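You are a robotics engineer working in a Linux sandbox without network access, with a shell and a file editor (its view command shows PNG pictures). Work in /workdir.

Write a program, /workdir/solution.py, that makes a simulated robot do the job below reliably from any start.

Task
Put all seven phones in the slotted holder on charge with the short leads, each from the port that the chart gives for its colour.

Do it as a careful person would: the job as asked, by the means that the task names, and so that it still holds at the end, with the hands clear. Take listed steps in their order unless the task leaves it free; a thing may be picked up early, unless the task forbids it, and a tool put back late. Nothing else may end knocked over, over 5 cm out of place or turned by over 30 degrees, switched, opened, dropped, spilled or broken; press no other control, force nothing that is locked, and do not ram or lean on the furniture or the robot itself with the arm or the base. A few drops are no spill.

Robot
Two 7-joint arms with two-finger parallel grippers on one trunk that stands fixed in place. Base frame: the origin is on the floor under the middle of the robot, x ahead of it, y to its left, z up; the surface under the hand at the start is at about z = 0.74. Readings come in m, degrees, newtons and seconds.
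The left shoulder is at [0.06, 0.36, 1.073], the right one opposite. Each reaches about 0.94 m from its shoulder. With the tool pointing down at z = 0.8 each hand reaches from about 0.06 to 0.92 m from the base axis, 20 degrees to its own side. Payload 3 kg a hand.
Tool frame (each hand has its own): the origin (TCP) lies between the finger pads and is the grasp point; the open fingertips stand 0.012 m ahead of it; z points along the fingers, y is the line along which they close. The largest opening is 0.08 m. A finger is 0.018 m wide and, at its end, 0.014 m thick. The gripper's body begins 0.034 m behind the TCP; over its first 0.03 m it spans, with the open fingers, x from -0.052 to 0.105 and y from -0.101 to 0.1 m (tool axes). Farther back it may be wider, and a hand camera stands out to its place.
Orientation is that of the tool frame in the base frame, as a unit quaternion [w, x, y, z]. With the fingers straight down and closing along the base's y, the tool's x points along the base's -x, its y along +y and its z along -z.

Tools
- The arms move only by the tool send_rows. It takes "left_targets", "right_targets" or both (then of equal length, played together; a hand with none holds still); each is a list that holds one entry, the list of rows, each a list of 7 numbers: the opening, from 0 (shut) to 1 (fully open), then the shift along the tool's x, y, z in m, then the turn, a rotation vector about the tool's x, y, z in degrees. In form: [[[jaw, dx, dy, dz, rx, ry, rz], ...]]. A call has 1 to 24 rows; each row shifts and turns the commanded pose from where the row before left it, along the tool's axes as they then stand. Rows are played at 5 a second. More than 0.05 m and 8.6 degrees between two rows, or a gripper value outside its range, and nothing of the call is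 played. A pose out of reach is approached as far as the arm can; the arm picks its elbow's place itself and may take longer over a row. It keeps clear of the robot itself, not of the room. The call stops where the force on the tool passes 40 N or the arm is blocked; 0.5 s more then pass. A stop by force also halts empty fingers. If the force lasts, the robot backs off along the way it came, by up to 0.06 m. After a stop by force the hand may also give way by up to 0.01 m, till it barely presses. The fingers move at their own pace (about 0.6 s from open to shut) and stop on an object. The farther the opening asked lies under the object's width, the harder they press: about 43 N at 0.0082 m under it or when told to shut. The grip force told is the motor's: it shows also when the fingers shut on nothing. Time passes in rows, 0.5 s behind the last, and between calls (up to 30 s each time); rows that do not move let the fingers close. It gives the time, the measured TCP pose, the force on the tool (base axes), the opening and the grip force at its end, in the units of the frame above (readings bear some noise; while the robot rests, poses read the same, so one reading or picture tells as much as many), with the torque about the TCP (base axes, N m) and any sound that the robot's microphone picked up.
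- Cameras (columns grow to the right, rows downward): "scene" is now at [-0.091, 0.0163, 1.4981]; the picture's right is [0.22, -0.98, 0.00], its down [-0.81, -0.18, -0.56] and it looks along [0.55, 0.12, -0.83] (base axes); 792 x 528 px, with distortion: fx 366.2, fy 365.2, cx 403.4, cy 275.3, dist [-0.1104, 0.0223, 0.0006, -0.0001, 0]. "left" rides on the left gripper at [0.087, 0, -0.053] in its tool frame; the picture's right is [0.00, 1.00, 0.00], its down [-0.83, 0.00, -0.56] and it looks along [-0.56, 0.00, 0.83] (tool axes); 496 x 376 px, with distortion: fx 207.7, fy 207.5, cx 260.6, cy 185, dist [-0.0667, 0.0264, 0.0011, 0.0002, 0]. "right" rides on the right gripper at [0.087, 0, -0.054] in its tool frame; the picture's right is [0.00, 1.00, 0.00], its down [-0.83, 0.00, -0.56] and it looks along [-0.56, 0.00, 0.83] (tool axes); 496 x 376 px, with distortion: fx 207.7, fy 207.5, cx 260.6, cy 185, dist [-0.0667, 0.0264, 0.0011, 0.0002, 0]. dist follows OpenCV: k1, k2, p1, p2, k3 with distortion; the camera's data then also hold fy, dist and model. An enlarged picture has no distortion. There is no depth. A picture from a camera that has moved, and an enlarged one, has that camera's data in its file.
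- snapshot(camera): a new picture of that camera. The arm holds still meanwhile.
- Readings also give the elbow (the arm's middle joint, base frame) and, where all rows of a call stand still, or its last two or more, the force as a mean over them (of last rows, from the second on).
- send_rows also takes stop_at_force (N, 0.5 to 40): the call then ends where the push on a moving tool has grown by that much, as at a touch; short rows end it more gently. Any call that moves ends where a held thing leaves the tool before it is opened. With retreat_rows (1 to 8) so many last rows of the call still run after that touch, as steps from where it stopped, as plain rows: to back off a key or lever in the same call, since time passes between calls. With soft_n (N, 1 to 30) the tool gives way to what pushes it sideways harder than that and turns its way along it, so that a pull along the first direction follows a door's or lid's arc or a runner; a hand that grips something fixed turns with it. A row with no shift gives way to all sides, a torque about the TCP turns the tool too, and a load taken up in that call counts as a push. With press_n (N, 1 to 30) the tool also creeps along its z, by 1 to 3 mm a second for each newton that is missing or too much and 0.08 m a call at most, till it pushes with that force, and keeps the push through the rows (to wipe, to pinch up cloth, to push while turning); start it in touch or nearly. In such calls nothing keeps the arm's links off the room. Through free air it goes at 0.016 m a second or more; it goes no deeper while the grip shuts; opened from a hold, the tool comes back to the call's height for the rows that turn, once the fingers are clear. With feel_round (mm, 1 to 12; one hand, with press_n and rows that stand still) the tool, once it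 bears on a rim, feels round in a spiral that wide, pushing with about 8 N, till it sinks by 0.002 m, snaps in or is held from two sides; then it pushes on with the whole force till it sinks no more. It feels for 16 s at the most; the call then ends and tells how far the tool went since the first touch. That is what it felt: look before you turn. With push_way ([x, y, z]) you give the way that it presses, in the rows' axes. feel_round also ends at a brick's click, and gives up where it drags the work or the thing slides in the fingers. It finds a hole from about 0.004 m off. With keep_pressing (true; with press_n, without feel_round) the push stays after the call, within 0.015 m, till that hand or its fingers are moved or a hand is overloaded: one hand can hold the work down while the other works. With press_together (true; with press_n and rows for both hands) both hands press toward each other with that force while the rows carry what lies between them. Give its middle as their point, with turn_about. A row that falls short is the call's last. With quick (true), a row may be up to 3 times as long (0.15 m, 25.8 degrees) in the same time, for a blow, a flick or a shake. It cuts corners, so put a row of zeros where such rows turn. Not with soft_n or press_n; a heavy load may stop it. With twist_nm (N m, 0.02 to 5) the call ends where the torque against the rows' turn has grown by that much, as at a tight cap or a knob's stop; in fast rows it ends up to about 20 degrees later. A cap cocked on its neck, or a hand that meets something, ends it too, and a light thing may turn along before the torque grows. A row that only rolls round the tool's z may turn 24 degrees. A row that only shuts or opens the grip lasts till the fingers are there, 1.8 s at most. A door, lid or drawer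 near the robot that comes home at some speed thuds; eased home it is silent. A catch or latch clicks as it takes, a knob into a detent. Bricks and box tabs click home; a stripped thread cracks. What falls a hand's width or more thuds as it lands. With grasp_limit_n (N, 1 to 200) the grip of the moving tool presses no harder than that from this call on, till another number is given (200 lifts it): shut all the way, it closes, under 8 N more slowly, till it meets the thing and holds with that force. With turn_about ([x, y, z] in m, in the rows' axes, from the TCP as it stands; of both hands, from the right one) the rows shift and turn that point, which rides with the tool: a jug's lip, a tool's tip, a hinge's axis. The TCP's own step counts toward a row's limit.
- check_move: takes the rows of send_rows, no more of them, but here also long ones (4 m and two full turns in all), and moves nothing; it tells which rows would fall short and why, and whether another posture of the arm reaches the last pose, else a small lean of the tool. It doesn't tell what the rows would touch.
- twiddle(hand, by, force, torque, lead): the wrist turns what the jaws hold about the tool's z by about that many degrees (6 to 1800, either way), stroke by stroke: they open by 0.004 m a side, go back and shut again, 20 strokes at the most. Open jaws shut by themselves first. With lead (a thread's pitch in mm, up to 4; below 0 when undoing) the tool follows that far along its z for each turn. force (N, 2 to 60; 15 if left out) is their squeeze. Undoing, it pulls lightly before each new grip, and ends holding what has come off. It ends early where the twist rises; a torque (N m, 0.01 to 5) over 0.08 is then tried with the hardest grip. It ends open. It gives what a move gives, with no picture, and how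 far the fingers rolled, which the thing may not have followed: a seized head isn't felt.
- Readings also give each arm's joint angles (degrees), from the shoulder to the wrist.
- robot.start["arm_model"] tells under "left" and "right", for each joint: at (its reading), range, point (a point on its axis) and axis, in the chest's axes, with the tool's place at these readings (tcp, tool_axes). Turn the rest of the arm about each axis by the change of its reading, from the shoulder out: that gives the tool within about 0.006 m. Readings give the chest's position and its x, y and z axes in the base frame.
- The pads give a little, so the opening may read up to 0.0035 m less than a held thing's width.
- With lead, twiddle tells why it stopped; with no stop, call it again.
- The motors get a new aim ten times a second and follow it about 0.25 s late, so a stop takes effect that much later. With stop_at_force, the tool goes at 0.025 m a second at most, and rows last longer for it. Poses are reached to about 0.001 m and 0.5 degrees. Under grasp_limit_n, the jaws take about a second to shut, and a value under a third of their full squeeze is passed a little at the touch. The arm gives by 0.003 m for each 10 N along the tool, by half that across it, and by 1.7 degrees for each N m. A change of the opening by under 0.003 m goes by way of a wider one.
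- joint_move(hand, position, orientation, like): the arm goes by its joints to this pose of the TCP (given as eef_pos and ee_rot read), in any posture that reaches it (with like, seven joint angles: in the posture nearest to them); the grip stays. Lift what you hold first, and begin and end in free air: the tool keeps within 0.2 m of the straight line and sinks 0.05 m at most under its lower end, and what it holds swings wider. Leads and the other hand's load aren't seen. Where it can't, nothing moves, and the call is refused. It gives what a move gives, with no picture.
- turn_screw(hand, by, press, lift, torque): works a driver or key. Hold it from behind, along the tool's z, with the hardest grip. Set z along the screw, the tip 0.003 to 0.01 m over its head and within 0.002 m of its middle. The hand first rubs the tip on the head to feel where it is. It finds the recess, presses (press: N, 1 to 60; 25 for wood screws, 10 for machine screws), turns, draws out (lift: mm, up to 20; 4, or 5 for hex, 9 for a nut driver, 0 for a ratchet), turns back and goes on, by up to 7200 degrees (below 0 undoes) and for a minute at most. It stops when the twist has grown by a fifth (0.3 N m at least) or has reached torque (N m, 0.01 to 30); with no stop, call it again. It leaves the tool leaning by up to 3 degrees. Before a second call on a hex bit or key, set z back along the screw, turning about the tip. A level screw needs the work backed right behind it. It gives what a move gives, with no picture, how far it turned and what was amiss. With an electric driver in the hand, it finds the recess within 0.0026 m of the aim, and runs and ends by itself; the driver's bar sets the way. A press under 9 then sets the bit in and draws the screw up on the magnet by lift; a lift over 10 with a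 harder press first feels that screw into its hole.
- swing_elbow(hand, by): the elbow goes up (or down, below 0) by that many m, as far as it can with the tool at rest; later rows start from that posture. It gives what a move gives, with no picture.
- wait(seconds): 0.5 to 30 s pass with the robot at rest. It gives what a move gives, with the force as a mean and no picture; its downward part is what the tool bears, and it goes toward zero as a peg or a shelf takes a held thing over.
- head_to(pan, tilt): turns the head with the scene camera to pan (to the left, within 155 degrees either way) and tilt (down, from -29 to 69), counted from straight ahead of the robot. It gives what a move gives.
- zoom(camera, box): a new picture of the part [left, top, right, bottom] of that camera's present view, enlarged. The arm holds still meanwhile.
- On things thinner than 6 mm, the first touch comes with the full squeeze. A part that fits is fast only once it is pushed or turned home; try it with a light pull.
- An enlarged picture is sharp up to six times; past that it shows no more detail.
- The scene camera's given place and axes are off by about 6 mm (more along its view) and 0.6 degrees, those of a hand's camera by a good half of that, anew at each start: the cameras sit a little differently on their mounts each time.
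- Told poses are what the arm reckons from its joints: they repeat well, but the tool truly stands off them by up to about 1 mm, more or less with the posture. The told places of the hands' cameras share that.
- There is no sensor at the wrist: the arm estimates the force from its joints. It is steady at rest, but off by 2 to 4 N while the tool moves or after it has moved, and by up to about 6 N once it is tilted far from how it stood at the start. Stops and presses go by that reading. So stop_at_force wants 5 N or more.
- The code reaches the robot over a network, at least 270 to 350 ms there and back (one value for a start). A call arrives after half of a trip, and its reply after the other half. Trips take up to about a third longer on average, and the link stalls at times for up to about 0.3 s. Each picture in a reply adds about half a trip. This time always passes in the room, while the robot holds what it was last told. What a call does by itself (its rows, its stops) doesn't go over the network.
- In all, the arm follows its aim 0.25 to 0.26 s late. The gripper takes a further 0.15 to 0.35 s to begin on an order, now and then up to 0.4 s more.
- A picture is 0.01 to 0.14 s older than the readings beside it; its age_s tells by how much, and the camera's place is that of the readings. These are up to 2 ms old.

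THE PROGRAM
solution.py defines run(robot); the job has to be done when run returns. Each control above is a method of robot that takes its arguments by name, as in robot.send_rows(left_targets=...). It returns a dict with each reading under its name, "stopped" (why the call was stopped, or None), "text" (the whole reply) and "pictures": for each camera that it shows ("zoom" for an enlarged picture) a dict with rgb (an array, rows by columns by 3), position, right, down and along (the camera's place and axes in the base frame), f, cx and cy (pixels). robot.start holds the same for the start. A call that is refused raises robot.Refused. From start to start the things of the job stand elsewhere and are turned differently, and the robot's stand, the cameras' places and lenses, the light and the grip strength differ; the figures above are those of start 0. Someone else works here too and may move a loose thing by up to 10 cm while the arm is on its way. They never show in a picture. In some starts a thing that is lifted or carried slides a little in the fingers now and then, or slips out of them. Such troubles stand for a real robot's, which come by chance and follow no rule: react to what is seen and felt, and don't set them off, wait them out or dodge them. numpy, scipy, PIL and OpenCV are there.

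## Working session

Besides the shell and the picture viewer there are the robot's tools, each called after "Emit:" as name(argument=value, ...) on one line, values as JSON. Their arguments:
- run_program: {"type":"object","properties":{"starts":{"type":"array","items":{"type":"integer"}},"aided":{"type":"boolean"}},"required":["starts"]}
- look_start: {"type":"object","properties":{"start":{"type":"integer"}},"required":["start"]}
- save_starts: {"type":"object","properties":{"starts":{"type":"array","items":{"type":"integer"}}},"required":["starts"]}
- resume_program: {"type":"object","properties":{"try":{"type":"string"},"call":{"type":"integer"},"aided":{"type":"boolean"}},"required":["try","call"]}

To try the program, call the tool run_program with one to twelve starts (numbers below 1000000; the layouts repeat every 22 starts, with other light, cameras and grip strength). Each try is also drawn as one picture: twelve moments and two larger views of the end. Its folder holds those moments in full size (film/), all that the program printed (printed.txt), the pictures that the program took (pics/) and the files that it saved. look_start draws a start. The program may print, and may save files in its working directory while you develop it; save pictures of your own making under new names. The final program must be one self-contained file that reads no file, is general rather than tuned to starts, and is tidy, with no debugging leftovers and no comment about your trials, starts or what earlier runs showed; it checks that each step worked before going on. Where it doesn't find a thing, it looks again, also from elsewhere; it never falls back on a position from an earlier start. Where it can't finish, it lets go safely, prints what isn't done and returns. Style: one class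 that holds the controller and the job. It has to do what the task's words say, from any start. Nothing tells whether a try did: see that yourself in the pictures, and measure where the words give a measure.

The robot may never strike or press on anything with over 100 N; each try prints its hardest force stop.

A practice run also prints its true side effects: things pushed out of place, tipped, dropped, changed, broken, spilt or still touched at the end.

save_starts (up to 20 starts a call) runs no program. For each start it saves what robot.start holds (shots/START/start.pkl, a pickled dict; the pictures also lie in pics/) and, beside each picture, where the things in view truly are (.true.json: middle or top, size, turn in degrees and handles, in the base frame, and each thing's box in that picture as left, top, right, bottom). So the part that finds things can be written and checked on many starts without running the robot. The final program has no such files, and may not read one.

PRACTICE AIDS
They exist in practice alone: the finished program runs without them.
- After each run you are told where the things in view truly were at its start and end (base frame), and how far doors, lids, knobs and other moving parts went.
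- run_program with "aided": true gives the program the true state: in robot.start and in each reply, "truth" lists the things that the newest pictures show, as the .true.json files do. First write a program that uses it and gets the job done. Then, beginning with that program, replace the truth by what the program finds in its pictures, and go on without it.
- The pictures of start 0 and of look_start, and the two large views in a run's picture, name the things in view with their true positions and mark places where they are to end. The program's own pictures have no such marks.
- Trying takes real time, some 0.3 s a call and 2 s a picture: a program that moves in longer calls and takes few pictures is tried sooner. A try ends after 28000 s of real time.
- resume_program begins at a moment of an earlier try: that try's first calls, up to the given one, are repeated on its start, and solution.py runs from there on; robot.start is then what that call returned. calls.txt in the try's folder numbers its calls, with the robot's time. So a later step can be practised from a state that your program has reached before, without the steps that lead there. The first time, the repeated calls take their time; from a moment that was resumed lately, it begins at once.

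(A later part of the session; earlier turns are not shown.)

```bash
cd /workdir; cat src/e_leads.py
```

```text
    # Picking a lead from the mat

    def mat(self):
        return self.station @ pose(Z * MAT_LEVEL)

    def plug_look(self, camera, points, margin, hanging=False):
        """A picture with the maps that plugs are found in; hanging plugs turn their shaded sides to the camera."""
        view = self.look(camera, points, margin)
        view["white"] = (greyness if hanging else whiteness)(view["rgb"])
        if hanging:
            view["shade"] = np.log(balanced(view["rgb"]).mean(axis=2) + 0.05)
        view["covers"] = []
        for finger in itertools.chain(*map(self.fingers, HANDS)):
            local = carry(inverse(view["pose"]), [finger.mean(axis=0), np.atleast_2d(points)[0]])
            if local[0, 2] > 0.04 and np.linalg.norm(local[0]) < np.linalg.norm(local[1]):
                view["covers"].append(finger)
        return view

    def fingers(self, hand):
        """The corners of the boxes that a hand's fingers take up."""
        middles, halves = hand_boxes(self.width(hand))
        return [carry(self.tool(hand), middle + box_corners(*half[:2], -half[2], half[2]) * 1.1)
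                for middle, half in zip(middles[5:], halves[5:])]

    def survey(self):
        """All plugs that rest on the table, as seen from the head, each with its view."""
        self.rest_both()
        plugs = []
        for side in (1, -1):
            xs, ys = np.arange(-0.29, 0.02, 0.001), span(0.17, 0.001) + side * 0.14
            view = self.plug_look("scene", grid(self.mat(), [-0.27, -0.01], ys[[15, -15]]).reshape(-1, 3), 0)
            plugs += [(*plug, view) for plug in find_plugs(view, self.mat(), xs, ys, PLUGS)]
        keep("survey", [self.wide_look()] + list({id(p[3]): p[3] for p in plugs}.values()), [p[:3] for p in distinct(plugs)])  # DBG
        return [found for found in distinct(plugs, 0) if found[0] > 0.55]

    @staticmethod
    def section(plug, kind):
        """The width and the height of a resting plug."""
        return abs(axes_of(plug[:3, 2], Z)[:, :2].T @ plug[:3, :2]) @ [PLUGS[kind]["width"], PLUGS[kind]["thick"]]

    def crowding(self, view, plug, kind):
        """How much other leads take up of the fingertips' places beside a plug, 0 to 1."""
        level = pose([*middle_of(plug, kind)[:2], self.mat()[2, 3] + PLAN_HEIGHT], axes_of(Z, plug[:3, 2]))
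        beside = self.section(plug, kind)[0] / 2 + np.arange(0.001, FINGER_THICK + 0.007, 0.0005)
        spots = project(view, grid(level, np.r_[-beside, beside], span(0.011, 0.001)))
        _, outline = hull_of(view, carry(plug, np.vstack(plug_parts(kind)[::2])))
        own = ((spots[..., None, :] - outline) * outward(outline)[0]).sum(axis=3).max(axis=2) < 2
        return min(1.0, 12 * np.mean((sample(view["white"], spots, 0) > 0.4) & ~own))

    def pick_pose(self, plug, kind):
        """A grip from above with the camera on the side of the plug's tip: its clearance, pose and opening.

        The hand leans, and is turned off the plug's line, as far as it takes to miss the charger.
        """
        middle, (width, height) = middle_of(plug, kind), self.section(plug, kind)
        low = max(middle[2] - height / 2, self.mat()[2, 3] + 0.001)
        upright = pose([*middle[:2], low], axes_of(-Z, np.cross(plug[:3, 2], Z)))
        options = []
        for yaw, lean in sorted(itertools.product(range(-32, 33, 8), range(-35, 15, 7)), key=np.linalg.norm):
            corner = FINGER_HALF * np.sin(np.radians(lean))
            grasp = (upright @ pose(axes=turn(Z, yaw)) @ pose([-0.8 * corner, 0, -abs(corner)], turn(Y, -lean))
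                     @ pose(-Z * FINGER_TIP))
            opening = (width + 2 * FINGER_HALF * abs(np.sin(np.radians(yaw)))) / np.cos(np.radians(yaw)) + 0.006
            room = min(self.clearance(grasp, opening), self.clearance(shifted(grasp, Z * 0.035), 0.05) - 0.003)
            options.append((room, grasp, opening))
            if room > 0.007:
                break
        return max(options, key=lambda option: option[0])

    def pick_path(self, hand, plug, kind):
        """From a look down on a plug, as steep as there is room for, to the grip and up over the middle of the mat."""
        grasp = self.pick_pose(plug, kind)[1]
        level = axes_of(Z, np.cross(Z, grasp[:3, 1]))
        looks = [self.viewpoint(hand, middle_of(plug, kind), level @ turn(X, -slant) @ axes_of(-Z, -Y), distance)
                 for distance in (0.17, 0.2, 0.24) for slant in (12, 22, 32, 40, 0, -12)]
        across = self.station[:3, 0] * (-0.165 - carry(inverse(self.station), grasp[:3, 3])[0])
        return [max(looks, key=lambda look: min(self.headroom(look), 0.015)), grasp,
                shifted(grasp, Z * 0.04), shifted(grasp, Z * 0.12 + across)]

    def hardship(self, found):
        """How hard a sighted plug is to pick up, whichever hand does it."""
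        share, kind, plug, view = found
        failures = sum(gap(plug, other)[0] < 0.015 for other in self.tried)
        x = carry(inverse(self.station), plug[:3, 3])[0]
        return 0.8 * self.crowding(view, plug, kind) + 5 * max(0, 0.85 - share) + 0.5 * failures + 2 * x

    def choose_pick(self, port):
        """The hand, the plug and the path with which the next lead is best begun."""
        shares = {(hand, kind): self.share_cost(port, hand, kind) for hand in HANDS for kind in PLUGS}
        options = [(self.hardship(found) + shares[hand, found[1]], hand, *found[1:3])
                   for found in self.survey() for hand in HANDS]
        best = (np.inf,)
        for cost, hand, kind, plug in sorted(options, key=lambda option: option[0]):
            if cost + 0.4 < best[0] and self.pick_pose(plug, kind)[0] > 0.004:
                path = self.pick_path(hand, plug, kind)
                for penalty, hold in self.hold_poses(hand, inverse(path[1]) @ plug):
                    strain = self.posture_for(hand, path + [hold])[0]
                    if strain < 1 and cost + penalty + max(strain, 0.4) < best[0]:
                        best = (cost + penalty + max(strain, 0.4), hand, kind, plug, path + [hold])
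        if len(best) == 1:
            raise RuntimeError("no free lead was found")
        log("choose %.2f" % best[0], {k[0][0] + k[1][0]: round(v, 2) for k, v in shares.items()})  # DBG
        return best[1:]

    def sight_resting(self, hand, plug, kind):
        """Measures a resting plug that is near this pose from close by, and leaves the hand over it."""
        self.opening[hand] = 0.05
        self.go(hand, self.pick_path(hand, plug, kind)[0])
        middle = middle_of(plug, kind)
        top = self.plug_look(hand, middle, 0.035)
        plane = pose([*middle[:2], self.mat()[2, 3]], self.station[:3, :3])
        near = [found for found in find_plugs(top, plane, span(0.04, 0.001), span(0.04, 0.001), PLUGS)
                if np.linalg.norm((middle_of(found[2], found[1]) - middle)[:2]) < 0.012
                and found[2][:3, 2] @ plug[:3, 2] > 0.7]
        if not near or near[0][1] != kind:
            keep("lost", [top], plug, kind)  # DBG
            raise RuntimeError(f"the {kind} plug is not where it was seen")
        plug = near[0][2]
        self.go(hand, shifted(self.pick_pose(plug, kind)[1], Z * 0.035))
        plug, share = self.fit_resting([top, self.plug_look(hand, middle_of(plug, kind), 0.025)], plug, kind)
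        log("  fit %.2f top %.2f" % (share, near[0][0]), self.local(plug), "crowd %.2f" % self.crowding(top, plug, kind))  # DBG
        keep("pick", [top], plug, kind)  # DBG
        if share < 0.55 or self.pick_pose(plug, kind)[0] < 0.002:
            raise RuntimeError(f"the {kind} plug cannot be taken where it lies")
        return plug

    def pick(self, hand, kind, plug, path):
        """Picks up the plug that was seen at this pose. A lead that lies under a finger is drawn aside first."""
        self.tried.append(plug)
        log("pick", hand, kind, self.local(plug))  # DBG
        self.jump(hand, *path)
        for last in (False, False, True):
            plug = self.sight_resting(hand, plug, kind)
            _, grasp, *lift = self.pick_path(hand, plug, kind)
            self.opening[hand] = self.pick_pose(plug, kind)[2]
            self.go(hand, shifted(grasp, Z * 0.025), shifted(grasp, Z * 0.01), step=0.01)
            self.travel({hand: [grasp]}, step=0.004, stop_at_force=7)
            if (self.tool(hand) - grasp)[2, 3] < 0.002 or last:
                break
            log("  blocked", (self.tool(hand) - grasp)[:3, 3] * 1000)  # DBG
            self.draw_aside(hand)
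        self.grip(hand, 0)
        log("  gripped", self.width(hand), (self.tool(hand) - grasp)[:3, 3] * 1000, "lean %.0f yaw %.0f" % (np.degrees(np.arcsin(-grasp[2, 0])), np.degrees(np.arcsin(grasp[:3, 1] @ plug[:3, 2]))))  # DBG
        _, felt, side = min((abs(size[side] - 0.001 - self.width(hand)), name, side)
                            for name, size in PLUGS.items() for side in ("width", "thick"))
        if felt != kind:
            raise RuntimeError(f"the fingers do not feel a {kind} plug ({self.width(hand)} m)")
        axes = axes_of(np.cross(Z, grasp[:3, 1]), grasp[:3, 1] if side == "thick" else Z)
        plug = pose(middle_of(plug, kind), axes) @ pose(Z * PLUGS[kind]["length"] / 2)
        self.held[hand] = {"kind": kind, "plug": inverse(self.tool(hand)) @ plug, "ready": False}
        self.go(hand, *lift, step=0.03)
        self.check_grips()

    def draw_aside(self, hand):
        """Presses on what lies under a fingertip and opens the fingers, which takes it along."""
        here, rows = self.aim[hand], []
        for widening in [0] * 5 + [0.004] * 7 + [0] * 3:
            self.opening[hand] += widening
            rows.append(self.row(hand, here, here))
        self.send({hand: rows}, press_n=8)
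        self.aim[hand] = self.tool(hand)
        log("  drawn", self.width(hand), (self.tool(hand) - here)[:3, 3] * 1000, self.state[hand + "_wrist_force"], self.state["stopped"])  # DBG
        self.go(hand, shifted(here, Z * 0.03), step=0.015)

    @staticmethod
    def fit_resting(views, plug, kind):
        """The best fit to a plug's outlines, from guesses at several rolls and heights."""
        fits = []
        for roll, lift in itertools.product((0, 45, 90, 135), (0, 0.005, 0.011)):
            sight = unit(views[0]["pose"][:3, 3] - plug[:3, 3])
            guess = shifted(plug, sight * lift) @ pose(axes=turn(Z, roll))
            fits.append(fit_plug(views, guess, kind, (0.005, 0.005, 0.005, 15, 15, 30)))
        return max(fits, key=lambda fit: fit[1])

    def holding(self, hand):
        """Whether the opening of the fingers fits the plug that they should hold."""
        size = PLUGS[self.held[hand]["kind"]]
        most = size["thick"] + 0.0005 if self.held[hand]["ready"] else np.hypot(size["width"], size["thick"])
        return size["thick"] - 0.0016 < self.width(hand) < most

    def check_grips(self):
        for hand, load in self.held.items():
            if not self.holding(hand):
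                raise RuntimeError(f"the {load['kind']} plug is not in the fingers ({self.width(hand)} m)")

    # Taking a plug that hangs

    def spot(self, taker):
        """The point in front of the charger where a plug is hung for this hand."""
        return carry(self.mat(), [-0.138, -0.7 * self.station[1, 3] - 0.03 * SIDE[taker], 0.075])

    def stance(self, hand, point, heading, lean, back=0.0, up=0.0):
        """A tool pose that stands off a point. Heading 0 faces the phones, 90 faces the other hand."""
        facing = self.station[:3, :3] @ turn(Z, -SIDE[hand] * heading)
        return pose(point + facing @ [-back, 0, up], facing @ turn(Y, -lean) @ DOWN)

    def hold_poses(self, hand, plug):
        """Upright tool poses that hang the far end of a lead at the spot, its flats to the phones and away.

        The held plug is given in the tool's frame. Each pose comes with a penalty for being in the other arm's way.
        """
        plug = pose(axes=DOWN) @ plug
        out, rise = unit(-plug[:3, 2] * [1, 1, 0]), -plug[2, 2]
        bend = turn(np.cross(Z, out), 90 + np.degrees(np.arcsin(rise)))
        width = bend @ plug[:3, 0]
        end = plug[:3, 3] + out * (0.068 - 0.013 * rise) - Z * (0.336 - 0.05 * rise)
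        yaw = 90 - np.degrees(np.arctan2(width[1], width[0]))
        spins = [self.station[:3, :3] @ turn(Z, yaw + half) for half in (0, 180)]
        return [(0.4 * ((spin @ out)[0] > 0), pose(self.spot(OTHER[hand]) - spin @ end, spin @ DOWN))
                for spin in spins if (spin @ out)[1] * SIDE[hand] < 0.5]

    def hang(self, hand):
        """Lifts the held lead until its far end hangs at the spot."""
        options = [(penalty + max(0.4, self.strain(hand, self.joints(hand), [hold])), hold)
                   for penalty, hold in self.hold_poses(hand, self.held[hand]["plug"])]
        self.bring(hand, min(options, key=lambda option: option[0])[1])
        self.check_grips()

    def lookout(self, hand):
        """Where a hand looks at the plug that hangs for it."""
        return self.stance(hand, self.spot(hand), 90, 25, 0.13, 0.115)

    def measure_hanging(self, hand, kind):
        """The pose of the plug that hangs still near the spot, its -x side to the hand; None if there is none."""
        spot, before = self.spot(hand), pose()
        for attempt in range(6):
            self.state = self.robot.wait(seconds=1.5 if attempt else 3)
            self.check_grips()
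            views = [self.plug_look(camera, spot, 0.065, True) for camera in (OTHER[hand], "scene", hand)]
            plug, share = find_hanging(views, spot, kind)
            if plug[1, 0] * SIDE[hand] > 0:
                plug = plug @ pose(axes=turn(Z, 180))
            log("  hang", hand, kind, "%.2f" % share, np.round(fit_plug(views, plug, kind, (0.001,) * 6, 0.0012) and np.array(fit_plug.last[0]) * 100), (middle_of(plug, kind) - spot) * 1000, "tilt", np.degrees(plug[:2, 2]).round(), "twist %.0f" % np.degrees(np.arcsin(plug[0, 0])))  # DBG
            keep("hang", views, plug, kind, spot)  # DBG
            truth(self, middle_of(plug, kind))  # DBG
            distance, angle = gap(plug, before)
            if distance < 0.003 and angle < 15 + 4 * attempt and share > 0.6 - 0.03 * attempt:
                return plug
            before = plug
        return None

    def take_hanging(self, hand):
        """Takes the plug that hangs from the other hand by its flats.

        The fingers turn a slightly twisted plug as they close. The hand leans far enough to miss the cable.
        """
        holder = OTHER[hand]
        kind = OTHER_END[self.held[holder]["kind"]]
        path = [self.lookout(hand), self.stance(hand, self.spot(hand), 90, LEAN, 0.008, 0.015), self.side_by_side(hand)]
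        self.opening[hand] = 0.036
        if self.strain(hand, self.joints(hand), path) > 0.7 or gap(self.aim[hand], path[0])[0] > 0.01:
            self.jump(hand, *path)
        for attempt in range(4):
            plug = self.measure_hanging(hand, kind)
            if plug is None:
< truncated lines 256-293 >
...fted(low @ pose(-Z * 0.04), Y * 0.04 * SIDE[hand]), self.lookout(hand))

    def let_go(self, hand, opening):
        self.held.pop(hand, None)
        self.grip(hand, opening)

    def lay_down(self, hand):
        """Lays the held lead out on the mat."""
        self.hang(hand)
        across = self.station[:3, 1] * SIDE[hand]
        low = pose(carry(self.mat(), [-0.19, 0.17 * SIDE[hand], 0.04]), self.aim[hand][:3, :3])
        self.go(hand, shifted(self.aim[hand], -0.08 * across - X * 0.05), low, step=0.03)
        self.let_go(hand, 0.036)
        self.go(hand, shifted(low, Z * 0.12))

    # Plugging in

    def slot(self, port, kind):
        return self.ports()[port] if kind == "wide" else self.targets[port]

    def way_in(self, hand, port, kind, plug=None):
        """Tool poses that bring a plug from the front into its slot; the hand leans over on the way."""
        grip = rear_grip() if plug is None else inverse(plug)
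        seated = pose(self.slot(port, kind), self.station[:3, :3] @ axes_of(-Z, -Y)) @ grip
        shifts = {"wide": ([-0.06, 0, 0.06], [-0.02, 0, 0.026], [0, 0, 0.018]),
                  "slim": ([-0.09, 0, 0.07], [-0.02, 0, 0.035], [0, 0, 0.016])}[kind]
        far, near, above = (shifted(seated, self.station[:3, :3] @ shift) for shift in shifts)
        return [self.stance(hand, far[:3, 3], 0, 5, 0.03, 0.04), far, near, above, seated]

    def escort(self, hand, port):
        """Where a hand holds the wide plug while the other one plugs in the slim one."""
        return self.stance(hand, self.targets[port] + self.station[:3, :3] @ [-0.12, 0, 0.11], 90, 20, 0.19)

    def onlooker(self, hand, port, kind):
        """Where a hand sees the flats of the plug that the other one has brought before its slot."""
        far = self.way_in(hand, port, kind)[1]
        aside = {"wide": -0.04, "slim": -0.01}[kind]
        return self.stance(hand, far[:3, 3] + self.station[:3, :3] @ [aside, 0, 0.075], 90, 20, 0.19)

    def inspect(self, hand):
        """Lowers a plug into the view of the other hand's camera, and measures how it sits in the fingers.

        A picture from before tells it from what lies behind. The nearest free slot tells how the camera errs.
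        """
        load, camera = self.held[hand], OTHER[hand]
        kind, low = load["kind"], shifted(self.aim[hand], Z * -0.028)
        middle = middle_of(low @ load["plug"], kind)
        empty = self.look(camera, middle, 0.03)
        self.go(hand, low, step=0.015)
        self.check_grips()
        view = self.look(camera, middle, 0.03)
        view.update(white=novelty(view, empty), shade=tones(view["rgb"]), covers=self.fingers(hand))
        slots = np.array([self.slot(other, kind) for other in range(COUNT) if (other, kind) not in self.seated])
        row = self.look(camera, slots, 0.02)
        keep("inspect", [view, empty, row], self.tool(hand) @ load["plug"], kind, slots, hand)  # DBG
        seen = self.sight_row(row, slots, SLOT_HALF[kind], 0.008)
        log("  slots", {int((slots[n] - middle)[1] * 1000): ((seen[n] - project(row, slots[n])) / row["f"] * 300).round(1).tolist() for n in seen})  # DBG
        if seen:
            nearest = min(seen, key=lambda number: np.linalg.norm(slots[number] - middle))
            view["centre"] = view["centre"] + (seen[nearest] - project(row, slots[nearest])) * view["f"] / row["f"]
        plug, share = find_held(view, self.tool(hand) @ load["plug"], kind)
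        log("  inspect", hand, kind, "%.2f" % share, (middle_of(plug, kind) - middle) * 1000, "tilt %.0f" % np.degrees(plug[0, 2]))  # DBG
        truth(self, middle)  # DBG
        if share > 0.6:
            load["plug"] = inverse(self.tool(hand)) @ plug
            load["ready"] = fit_to_insert(load["plug"])
        if not load["ready"]:
            raise RuntimeError(f"the {kind} plug has slid in the fingers")

    def slot_strain(self, hand, port, kind):
        return self.posture_for(hand, self.way_in(hand, port, kind)[1:])[0]

    def share_cost(self, port, hand, kind):
        """How awkward it is if this hand has this plug of a lead; crossed ends would twist it."""
        strains = self.slot_strain(hand, port, kind), self.slot_strain(OTHER[hand], port, OTHER_END[kind])
        crossed = (self.slot(port, kind) - self.slot(port, OTHER_END[kind]))[1] * SIDE[hand] < 0
        return 2 * max(*strains, 0.7) + 0.25 * crossed

    def back_out(self, hand):
        """Takes a hand from the slots back the way it came, and on to its side."""
        if hand in self.trail:
            for stage in self.trail.pop(hand):
                if not self.glide(hand, *stage):
                    self.go(hand, stage[0])
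            self.go(hand, shifted(self.aim[hand], [-0.02, 0.05 * SIDE[hand], 0.05]))

    def press_in(self, hand, above, seated):
        """Lowers a plug on its slot, feels for the hole if need be and presses it home; tells whether it snapped in."""
        kind = self.held[hand]["kind"]  # DBG
        truth(self, middle_of(self.tool(hand) @ self.held[hand]["plug"], kind))  # DBG
        self.travel({hand: [shifted(seated, Z * -0.004)]}, step=0.003, stop_at_force=8)
        snapped = "snap" in self.state["text"]
        log("  touch", hand, kind, (self.tool(hand) - seated)[:3, 3] * 1000, snapped)  # DBG
        self.send({hand: [self.row(hand, pose(), pose())] * (6 if snapped else 3)}, press_n=15,
                  push_way=(self.tool(hand)[:3, :3].T @ -Z).tolist(), **({} if snapped else {"feel_round": 3.5}))
        self.aim[hand] = self.tool(hand)
        log("  felt", (self.tool(hand) - seated)[:3, 3] * 1000, "snap" in self.state["text"], self.state[hand + "_wrist_force"], (self.state["stopped"] or "")[30:70])  # DBG
        if snapped or "snap" in self.state["text"]:
            return True
        self.go(hand, above, step=0.01)
        return False

    def push_home(self, hand, port):
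        """Pushes the held plug into its slot until it snaps in, and lets go of it."""
        load, other = self.held[hand], OTHER[hand]
        kind = load["kind"]
        front, far, near, above, seated = self.way_in(hand, port, kind, load["plug"])
        onlooker = self.onlooker(other, port, kind)
        if other in self.held:
            self.carry_both({hand: [self.side_by_side(hand), self.stance(hand, front[:3, 3], 45, 15)],
                             other: [self.side_by_side(other), onlooker]})
        else:
            self.jump(other, onlooker)
        self.bring(hand, front)
        self.trail[hand] = self.bring(hand, far, seated)
        for _ in range(3):
            self.inspect(hand)
            _, _, near, above, seated = self.way_in(hand, port, kind, load["plug"])
            escorted = {other: [self.escort(other, port)]} if other in self.held else {}
            self.go_both({hand: [near, above], **escorted}, step=0.03)
            self.check_grips()
            if self.press_in(hand, above, seated):
                self.seated.add((port, kind))
                self.let_go(hand, 0.016)
                self.go(hand, self.aim[hand] @ pose(-Z * 0.04), shifted(far, Z * 0.01))
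                self.back_out(hand)
                return
            self.go_both({hand: [near, far], other: [onlooker]}, step=0.03)
        load["ready"] = False
        raise RuntimeError(f"the {kind} plug did not go in")

    def take_out(self, port, kind):
        """Pulls a plug out of its slot, so that its lead can be begun anew."""
        hand = min(set(HANDS) - set(self.held), key=lambda hand: self.slot_strain(hand, port, kind))
        front, far, near, above, seated = self.way_in(hand, port, kind)
        if self.held:
            self.bring(OTHER[hand], self.escort(OTHER[hand], port), self.side_by_side(OTHER[hand]))
        self.opening[hand] = 0.02
        self.jump(hand, shifted(front, [-0.05, 0.05 * SIDE[hand], 0.06]), front)
        self.go(hand, front)
        self.trail[hand] = self.bring(hand, far, seated)
        self.go(hand, seated @ pose(-Z * 0.04))
        self.travel({hand: [seated]}, step=0.004, stop_at_force=12)
        self.grip(hand, 0)
        self.held[hand] = {"kind": kind, "plug": inverse(rear_grip()), "ready": True}
        self.check_grips()
        self.go(hand, above, step=0.005)
        self.check_grips()
        self.seated.remove((port, kind))
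        self.go(hand, near, far, step=0.02)
        self.back_out(hand)

    def check_slots(self, cameras):
        """Strikes the plugs off whose slots one of these cameras sees open."""
        self.rest_both()
        for camera in cameras:
            if camera != "scene":
                axes = self.station[:3, :3] @ turn(X, -20 * SIDE[camera]) @ turn(Y, -50) @ axes_of(-Z, X)
                self.jump(camera, self.viewpoint(camera, self.at(*SOCKET_ROW / 2), axes, 0.36))
            for kind, half in SLOT_HALF.items():
                slots = [self.slot(port, kind) for port in range(COUNT)]
                view = self.look(camera, slots, 0.02)
                scores = [self.slot_scores(view, slot, half, 0.003, 0.00025).max() for slot in slots]
                if camera != "scene" or any(s > 0.65 and (p, kind) in self.seated for p, s in enumerate(scores)): log("  open?", camera, kind, *["%s%.2f" % ("*" * ((port, kind) in self.seated), s) for port, s in enumerate(scores)])  # DBG
                self.seated -= {(port, kind) for port, score in enumerate(scores) if score > 0.78}
            if camera != "scene":
                self.rest(camera)

    def local(self, plug):  # DBG
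        p = inverse(self.station) @ plug  # DBG
        return "[%.0f %.0f %.1f] head %.0f pitch %.0f roll %.0f" % (*(p[:2, 3] * 1000), (p[2, 3] - MAT_LEVEL) * 1000, np.degrees(np.arctan2(p[1, 2], p[0, 2])), np.degrees(np.arcsin(p[2, 2])), (np.degrees(np.arctan2(p[2, 0], p[2, 1])) + 90) % 180 - 90)  # DBG

    def wide_look(self):  # DBG
        return self.look("scene", [self.at(x, y, z) for x, z in ((-0.27, -0.06), (0.07, 0.2)) for y in (-0.25, 0.25)])  # DBG

    # The job

    def plugged(self, port):
        """The ends of a port's lead that are plugged in."""
        return [kind for kind in PLUGS if (port, kind) in self.seated]

    def advance(self, port):
        """Does the next step that a port needs, going by what is plugged in and what the hands hold."""
        seated = self.plugged(port)
        ready = [hand for hand, load in self.held.items() if load["ready"]]
        log("step", port + 1, seated, {h[0]: (l["kind"], l["ready"]) for h, l in self.held.items()})  # DBG
        if seated and ready:
            self.push_home(ready[0], port)
        elif seated:
            self.take_out(port, seated[0])
        elif len(ready) == 2:
            self.push_home(min(ready, key=lambda hand: self.held[hand]["kind"]), port)
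        elif len(self.held) == 2:
            hand = min(self.held, key=lambda hand: hand in ready)
            self.turn_over(hand)
            self.take_hanging(hand)
        elif self.held:
            holder, = self.held
            self.hang(holder)
            self.take_hanging(OTHER[holder])
        else:
            self.pick(*self.choose_pick(port))

    def recover(self):
        """After a failed step: forgets what slipped out and draws the hands back."""
        for hand in sorted(HANDS, key=lambda hand: self.aim[hand][2, 3]):
            if hand not in self.held or not self.holding(hand):
                self.let_go(hand, max(self.opening[hand], self.width(hand) + 0.012))
            if self.aim[hand][2, 3] < self.station[2, 3] + 0.15:
                back = self.aim[hand] @ pose(-Z * 0.04)
                self.travel({hand: [back, shifted(back, [-0.02, 0, 0.05])]})
            self.back_out(hand)
        for hand in set(HANDS) - set(self.held):
            self.rest(hand)

    def put_away(self, port):
        """Lets go of the lead in the hands, close over the mat."""
        if len(self.held) == 2:
            self.turn_over(min(self.held, key=lambda hand: self.aim[hand][2, 3]))
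        for hand in list(self.held):
            self.rest(OTHER[hand])
            if not self.plugged(port):
                self.lay_down(hand)
                continue
            low = self.stance(hand, self.ports()[port], 0, 5, 0.1, -0.02)
            self.bring(hand, shifted(low, Z * 0.1), low)
            self.go(hand, low)
            self.let_go(hand, 0.036)
            self.go(hand, shifted(low, Z * 0.12))

    def connect(self, port):
        """Links a port with its phone; tells whether that worked. If not, the lead is put down."""
        limit = self.troubles + 4
        for _ in range(20):
            if len(self.plugged(port)) == 2 or self.troubles >= limit:
                break
            if not self.attempt(self.advance, port):
                self.attempt(self.recover)
        for _ in range(3):
            if self.held and not self.attempt(self.put_away, port):
                self.attempt(self.recover)
        for hand in list(self.held):
            self.attempt(self.let_go, hand, 0.036)
        return len(self.plugged(port)) == 2

    def attempt(self, step, *arguments):
        """Does a step; tells whether it worked."""
        try:
            step(*arguments)
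        except RuntimeError as trouble:
            print(f"Trouble: {trouble}.")
            self.troubles += 1
            log("TROUBLE", step.__name__, trouble)  # DBG
            keep("trouble", [self.wide_look()] + [self.look(h, self.tool(h)[:3, 3], 0.05) for h in HANDS]) if self.station is not None else 0  # DBG
            self.aim = {hand: self.tool(hand) for hand in HANDS}
            return False
        return True

    def prepare(self):
        """Measures the station and finds the socket for each port."""
        self.rest_both()
        self.correction = {camera: np.zeros(6) for camera in self.lens}
        self.find_station()
        phones = self.phone_colours(self.calibrate())
        self.targets = [self.sockets[phones.index(colour)] for colour in self.read_chart()]
        log(self.station[:3, 3] * 1000, "yaw %.2f" % np.degrees(self.station[1, 0]))  # DBG

    def rest_both(self):
        for hand in HANDS:
            self.rest(hand)

    def undone(self):
        return [port for port in range(COUNT) if len(self.plugged(port)) < 2]

    def run(self):
        if any(self.attempt(self.prepare) for _ in range(4)):
            failures = [0] * COUNT
            for _ in range(3 * COUNT):
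                if not self.undone() or self.troubles >= MOST_TROUBLES:
                    break
                port = min(self.undone(), key=failures.__getitem__)
                failures[port] += not self.connect(port)
                self.attempt(self.check_slots, ["scene"] if self.undone() else ["scene", *HANDS])
        if not self.attempt(self.rest_both):
            self.attempt(self.recover)
        for port in self.undone():
            print(f"Not done: port {port + 1} is not linked with its phone.")
        keep("end", [self.wide_look()])  # DBG
```

```bash
cd /workdir; sed -n 236,296p src/e_leads.py; cat src/c_robot.py
```

```text
            distance, angle = gap(plug, before)
            if distance < 0.003 and angle < 15 + 4 * attempt and share > 0.6 - 0.03 * attempt:
                return plug
            before = plug
        return None

    def take_hanging(self, hand):
        """Takes the plug that hangs from the other hand by its flats.

        The fingers turn a slightly twisted plug as they close. The hand leans far enough to miss the cable.
        """
        holder = OTHER[hand]
        kind = OTHER_END[self.held[holder]["kind"]]
        path = [self.lookout(hand), self.stance(hand, self.spot(hand), 90, LEAN, 0.008, 0.015), self.side_by_side(hand)]
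        self.opening[hand] = 0.036
        if self.strain(hand, self.joints(hand), path) > 0.7 or gap(self.aim[hand], path[0])[0] > 0.01:
            self.jump(hand, *path)
        for attempt in range(4):
            plug = self.measure_hanging(hand, kind)
            if plug is None:
                break
            twist = np.degrees(np.arcsin(unit(plug[:3, 0] * [1, 1, 0]) @ self.station[:3, 0])) * SIDE[hand]
            kink = np.degrees(np.arcsin(plug[2, 0]))
            grip = rear_grip(np.clip(LEAN + np.clip(kink, -1, 18) - kink, LEAN - 20, 90))
            grasp = plug @ pose(axes=turn(Z, np.clip(twist, -14, 14))) @ grip
            way = [shifted(grasp, Z * 0.01 - plug[:3, 0] * 0.035), grasp]
            room = min(map(self.headroom, way))
            if abs(twist) < 40 + 8 * attempt and room > 0.004 and self.strain(hand, self.joints(hand), way) < 0.95:
                self.go(hand, way[0], swing=6)
                self.go(hand, grasp, step=0.012)
                self.grip(hand, 0)
                log("  taken", self.width(hand), "kink %.0f" % kink)  # DBG
                self.held[hand] = {"kind": kind, "plug": inverse(grip), "ready": fit_to_insert(inverse(grip))}
                self.check_grips()
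                return
            place = self.spot(hand) + Z * np.clip(kink - 18, 0, 40) * 0.0015 + [-0.008 * attempt, 0, 0.008 * attempt]
            move = pose(place, turn(Z, -twist)) @ pose(-middle_of(plug, kind))
            goals = [between(self.aim[holder], move @ self.aim[holder], share) for share in (1, 0.6, 0.3, 0)]
            goal = min(goals, key=lambda goal: max(0.9, self.strain(holder, self.joints(holder), [goal])))
            log("  shift holder", gap(goal, self.aim[holder]), round(room, 3))  # DBG
            self.go(holder, shifted(goal, Z * 0.015), goal, step=0.01, swing=5)
        self.rest(hand)
        self.lay_down(holder)
        raise RuntimeError(f"the hanging {kind} plug could not be taken")

    def side_by_side(self, hand):
        return self.stance(hand, self.spot(hand), 90, 20, 0.13, 0.15)

    def turn_over(self, hand):
        """Turns the lead upside down between the hands; this hand lets its end hang."""
        holder = OTHER[hand]
        low = self.stance(hand, self.spot(hand), 90, LEAN, 0.01, 0.035)
        (_, hold), *_ = self.hold_poses(holder, self.held[holder]["plug"])
        self.carry_both({hand: [self.side_by_side(hand), low], holder: [self.side_by_side(holder), hold]})
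        if not self.holding(holder):
            raise RuntimeError(f"the {self.held[holder]['kind']} plug slipped out")
        self.let_go(hand, 0.036)
        self.go(hand, shifted(low @ pose(-Z * 0.04), Y * 0.04 * SIDE[hand]), self.lookout(hand))

    def let_go(self, hand, opening):
        self.held.pop(hand, None)

class Charging:
    """The controller and the job. A step that fails raises RuntimeError and is tried anew."""

    def __init__(self, robot):
        self.robot = robot
        self.state = robot.start
        self.aim = {hand: self.tool(hand) for hand in HANDS}
        self.opening = {hand: self.state[hand + "_width"] for hand in HANDS}
        self.lens = dict(robot.start["pictures"])
        self.mount = {hand: inverse(self.tool(hand)) @ camera_pose(self.lens[hand]) for hand in HANDS}
        self.correction = {camera: np.zeros(6) for camera in self.lens}
        chest = pose(self.state["chest position"], np.array(self.state["chest axes"]).T)
        self.arm = {hand: self.arm_model(robot.start["arm_model"][hand], chest) for hand in HANDS}
        self.station = None
        self.sockets = None
        self.targets = None
        self.held = {}
        self.trail = {}
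        self.seated = set()
        self.tried = []
        self.troubles = 0

    # Arm kinematics

    @staticmethod
    def arm_model(model, chest):
        axes = np.array(model["tool_axes"])
        return {
            "at": np.radians(model["at"]),
            "range": np.radians(model["range"]),
            "points": carry(chest, model["point"]),
            "axes": np.array([chest[:3, :3] @ unit(axis) for axis in model["axis"]]),
            "tool": chest @ pose(model["tcp"], axes_of(axes[2], axes[1])),
        }

    def forward(self, hand, joints):
        """Tool pose, joint places and Jacobian at these joint angles (radians)."""
        arm = self.arm[hand]
        spin, shift, points, axes = np.eye(3), np.zeros(3), [], []
        for point, axis, angle in zip(arm["points"], arm["axes"], joints - arm["at"]):
            points.append(spin @ point + shift)
            axes.append(spin @ axis)
            spin = spin @ cv2.Rodrigues(axis * angle)[0]
            shift = points[-1] - spin @ point
        tool = pose(shift, spin) @ arm["tool"]
        points, axes = np.array(points), np.array(axes)
        return tool, points, np.vstack([np.cross(axes, tool[:3, 3] - points).T, axes.T])

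    def solve(self, hand, goal, joints, rounds):
        """Joint angles near the given ones for a pose, the error left, and the joint places."""
        for _ in range(rounds):
            tool, points, jacobian = self.forward(hand, joints)
            error = np.r_[goal[:3, 3] - tool[:3, 3], tool[:3, :3] @ rotation_between(tool, goal)]
            if abs(error).max() < 1e-3:
                break
            change = jacobian.T @ np.linalg.solve(jacobian @ jacobian.T + 2e-4 * np.eye(6), error)
            joints = np.clip(joints + change * min(1, 0.3 / abs(change).max()), *self.arm[hand]["range"].T)
        return joints, abs(error).max(), points

    def strain(self, hand, joints, path):
        """How awkward a path is from these joint angles: 0 is easy, over 1 cannot be done."""
        low, high = self.arm[hand]["range"].T
        here, worst = self.forward(hand, joints)[0], 0.0
        for goal in path:
            count = steps_between(here, goal, 0.05, 10)
            for step in range(1, count + 1):
                before = joints
                joints, error, points = self.solve(hand, between(here, goal, step / count), joints, 8)
                if error > 0.004:
                    return 2.0
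                margin = np.degrees(np.minimum(joints - low, high - joints)) * [1, 1, 1, 2, 1, 1, 1]
                worst = max(worst, 1 - margin.min() / 45, (75 - np.degrees(joints[3])) / 45,
                            min(0.8, np.degrees(abs(joints - before).max()) / 50), (1.2 - points[3, 2]) / 0.25,
                            (0.33 - np.hypot(*points[3, :2])) / 0.16)
            here = goal
        return worst

    def postures(self, hand, path):
        """Joint angles to begin a path with, each with the strain on that path."""
        heading = np.degrees(np.arctan2(-SIDE[hand] * path[0][1, 0], -path[0][0, 0]))
        heading = (heading + 250) % 360 - 250
        for index, seed in enumerate(POSTURES):
            joints, error, _ = self.solve(hand, path[0], np.radians(seed + np.eye(7)[6] * heading), 40)
            if error < 0.002:
                yield max(self.strain(hand, joints, path), 0.3) + 0.008 * index, joints

    def posture_for(self, hand, path):
        """An easy one of those postures, else the least awkward one."""
        best = (2.0, None)
        for option in self.postures(hand, path):
            best = min(best, option, key=lambda option: option[0])
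            if best[0] < 0.35:
                break
        return best

    def stages(self, hand, goal, joints, play):
        """Poses with joint angles that lead to a goal and its posture, within some play of the straight way."""
        start, first = self.aim[hand], self.joints(hand)
        least = min(self.headroom(start), self.headroom(goal), 0.06) - 0.02
        for count in range(1, 9):
            stages = [(start, first)]
            for share in np.arange(1, count + 1) / count:
                place = between(start, goal, share)
                angles, error, _ = self.solve(hand, place, first + (joints - first) * share, 30)
                passed = [self.forward(hand, step)[0] for step in np.linspace(stages[-1][1], angles, 7)]
                if (error > 0.002 or gap(passed[3], between(stages[-1][0], place, 0.5))[0] > play
                        or min(map(self.headroom, passed)) < least):
                    break
                stages.append((place, angles))
            else:
                return stages[1:]
        return []

    # Motion

    def tool(self, hand):
        w, x, y, z = self.state[hand + "_ee_rot"]
        return pose(self.state[hand + "_eef_pos"], Rotation.from_quat([x, y, z, w]).as_matrix())

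    def joints(self, hand):
        return np.radians(self.state[hand + "_joint angles"])

    def width(self, hand):
        return self.state[hand + "_width"]

    def row(self, hand, a, b):
        shift = (inverse(a) @ b)[:3, 3]
        numbers = [min(1.0, self.opening[hand] / FULL_OPENING), *shift, *np.degrees(rotation_between(a, b))]
        return [float(number) for number in numbers]

    def send(self, rows, **options):
        """Plays rows; tells whether all were played in full."""
        try:
            self.state = self.robot.send_rows(**{hand + "_targets": [rows[hand]] for hand in rows}, **options)
        except self.robot.Refused as refusal:
            raise RuntimeError(f"a move was refused: {refusal}")
        return not self.state["stopped"] and "as far as the arm can" not in self.state["text"]

    def travel(self, paths, step=0.045, swing=8.0, **options):
        """Takes hands along their lists of poses, together; tells whether they got there."""
        tracks = {hand: [self.aim[hand]] for hand in paths}
        for stage in range(max(map(len, paths.values()))):
            legs = {hand: (tracks[hand][-1], path[min(stage, len(path) - 1)]) for hand, path in paths.items()}
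            count = max(steps_between(a, b, step, swing) for a, b in legs.values())
            for hand, (a, b) in legs.items():
                tracks[hand] += [between(a, b, (index + 1) / count) for index in range(count)]
        rows = {hand: [self.row(hand, a, b) for a, b in zip(track, track[1:])] for hand, track in tracks.items()}
        arrived = all(self.send({hand: rows[hand][first:first + 24] for hand in rows}, **options)
                      for first in range(0, max(map(len, rows.values())), 24))
        for hand, track in tracks.items():
            distance, angle = gap(track[-1], self.tool(hand))
            self.aim[hand] = track[-1] if arrived and distance < 0.002 and angle < 1.5 else self.tool(hand)
        return arrived

    def go(self, hand, *path, **options):
        self.go_both({hand: path}, **options)

    def go_both(self, paths, **options):
        if not self.travel(paths, **options):
            raise RuntimeError(f"a move ended early: {self.state['stopped'] or 'out of reach'}")

    def jump(self, hand, goal, *onward):
        """Takes a hand through free air to a pose, in a posture that suits the poses to follow."""
        options = [option for option in self.postures(hand, [goal, *onward]) if option[0] < 1]
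        for lifted in (False, True):
            if lifted and options:
                self.rise(hand)
            options.sort(key=lambda option: option[0] + 0.05 * abs(option[1][1])
                         + 0.03 * abs(option[1] - self.joints(hand)).max())
            if any(self.glide(hand, goal, joints) for _, joints in options):
                return
        raise RuntimeError(f"the {hand} arm finds no way")

    def glide(self, hand, goal, joints):
        """Takes a hand to a pose and a posture by its joints; tells whether there was a safe way."""
        play = 0.035 + 0.25 * gap(self.aim[hand], goal)[0] + 0.3 * max(0, self.headroom(goal) - 0.05)
        stages = self.stages(hand, goal, joints, min(play, 0.17))
        for stage in stages:
            self.move_joints(hand, *stage)
        return bool(stages)

    def rise(self, hand):
        """Takes a hand straight up and then to its resting place, in the plain posture."""
        log("  rise", hand)  # DBG
        self.travel({hand: [shifted(self.aim[hand], [0, 0.08 * SIDE[hand], max(0, 1.08 - self.aim[hand][2, 3])])]})
        self.move_joints(hand, self.resting(hand), self.posture_for(hand, [self.resting(hand)])[1])

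    def move_joints(self, hand, goal, joints):
        x, y, z, w = Rotation.from_matrix(goal[:3, :3]).as_quat()
        try:
            self.state = self.robot.joint_move(
                hand=hand, position=goal[:3, 3].tolist(), orientation=[float(v) for v in (w, x, y, z)],
                like=np.degrees(joints).tolist())
        except self.robot.Refused as refusal:
            log("  refused", hand, goal[:3, 3] * 1000, "%.2f" % self.strain(hand, self.joints(hand), [goal]))  # DBG
            if self.strain(hand, self.joints(hand), [goal]) >= 1:
                raise RuntimeError(f"a move was refused: {refusal}")
            self.go(hand, goal)
            return
        log("  like off", np.degrees(self.joints(hand) - joints).round()) if abs(self.joints(hand) - joints).max() > 0.1 else 0  # DBG
        self.aim[hand] = self.tool(hand) if self.state["stopped"] else goal
        if self.state["stopped"]:
            raise RuntimeError(f"a move ended early: {self.state['stopped']}")

    def bring(self, hand, goal, *onward):
        """Carries a load to a pose, by the way of turning and in the posture that suit the poses to follow.

        Gives the poses and joint angles that lead back.
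        """
        trail = [(self.aim[hand], self.joints(hand))]
        options = [(self.strain(hand, self.joints(hand), route + list(onward)) + 0.05 * index, route, [])
                   for index, route in enumerate(routes(self.aim[hand], goal))]
        if min(option[0] for option in options) > 0.65:
            for strain, posture in self.postures(hand, [goal, *onward]):
                stages = self.stages(hand, goal, posture, 0.03) if strain < 1 else []
                if stages:
                    options.append((strain + 0.02 * len(stages), [], stages))
        strain, route, stages = min(options, key=lambda option: option[0])
        log("  bring", hand, "%.2f" % strain, len(route) if route else "stages %d" % len(stages)) if strain > 0.6 or stages else 0  # DBG
        if route:
            self.go(hand, *route, step=0.035)
        for stage in stages:
            self.move_joints(hand, *stage)
        return (trail + stages[:-1])[::-1]

    def carry_both(self, paths):
        """Takes both hands along their lists of poses with a lead between them, each in a posture that suits."""
        for hand, path in paths.items():
            if self.strain(hand, self.joints(hand), path) > 0.9:
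                self.bring(hand, self.aim[hand], *path)
        self.go_both(paths, step=0.035)

    def grip(self, hand, opening):
        self.opening[hand] = opening
        self.send({hand: [self.row(hand, pose(), pose())]})

    def resting(self, hand):
        """The place where a hand waits, out of the head's view."""
        middle = 0 if self.station is None else round(self.station[1, 3], 1)
        return pose([0.45, middle + 0.45 * SIDE[hand], 1.08], DOWN)

    def rest(self, hand):
        if gap(self.resting(hand), self.tool(hand))[0] > 0.01:
            self.jump(hand, self.resting(hand))

    # Pictures

    def mounted(self, camera):
        """Where a camera is now, as the robot tells it."""
        return camera_pose(self.lens[camera]) if camera == "scene" else self.tool(camera) @ self.mount[camera]

    def look(self, camera, points, margin=0.0):
        """An enlarged picture that holds these points and a margin round them."""
        lens = self.lens[camera]
        size = np.array(lens["rgb"].shape[1::-1], float)
        local = carry(inverse(self.mounted(camera) @ nudge(self.correction[camera])), np.atleast_2d(points))
        depth = np.maximum(local[:, 2:], 0.02)
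        flat = np.clip(local[:, :2] / depth, -1.5, 1.5)
        radius = (flat ** 2).sum(axis=1, keepdims=True)
        k1, k2 = lens.get("dist", (0, 0))[:2]
        pixels = flat * (1 + k1 * radius + k2 * radius ** 2) * lens["f"] + [lens["cx"], lens["cy"]]
        low = (pixels - margin / depth * lens["f"]).min(axis=0)
        high = (pixels + margin / depth * lens["f"]).max(axis=0)
        half = size / 2 * np.clip(((high - low) / size).max(), 1 / 6, 1)
        middle = np.clip((low + high) / 2, half, size - half)
        box = [int(round(edge)) for edge in (*(middle - half), *(middle + half))]
        picture = self.robot.zoom(camera=camera, box=box)["pictures"]["zoom"]
        return self.corrected({"camera": camera, "told": camera_pose(picture), "rgb": picture["rgb"],
                               "f": picture["f"], "centre": np.array([picture["cx"], picture["cy"]])})

    def corrected(self, view, correction=None):
        correction = self.correction[view["camera"]] if correction is None else correction
        return dict(view, pose=view["told"] @ nudge(correction))

    def viewpoint(self, hand, target, axes, distance):
        """The tool pose that gives its camera these axes and puts the target straight ahead."""
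        return pose(target - axes[:, 2] * distance, axes) @ inverse(self.mount[hand])

    def turn_head(self, pan, tilt):
        self.state = self.robot.head_to(pan=float(pan), tilt=float(tilt))
        self.lens["scene"] = self.robot.snapshot(camera="scene")["pictures"]["scene"]
```

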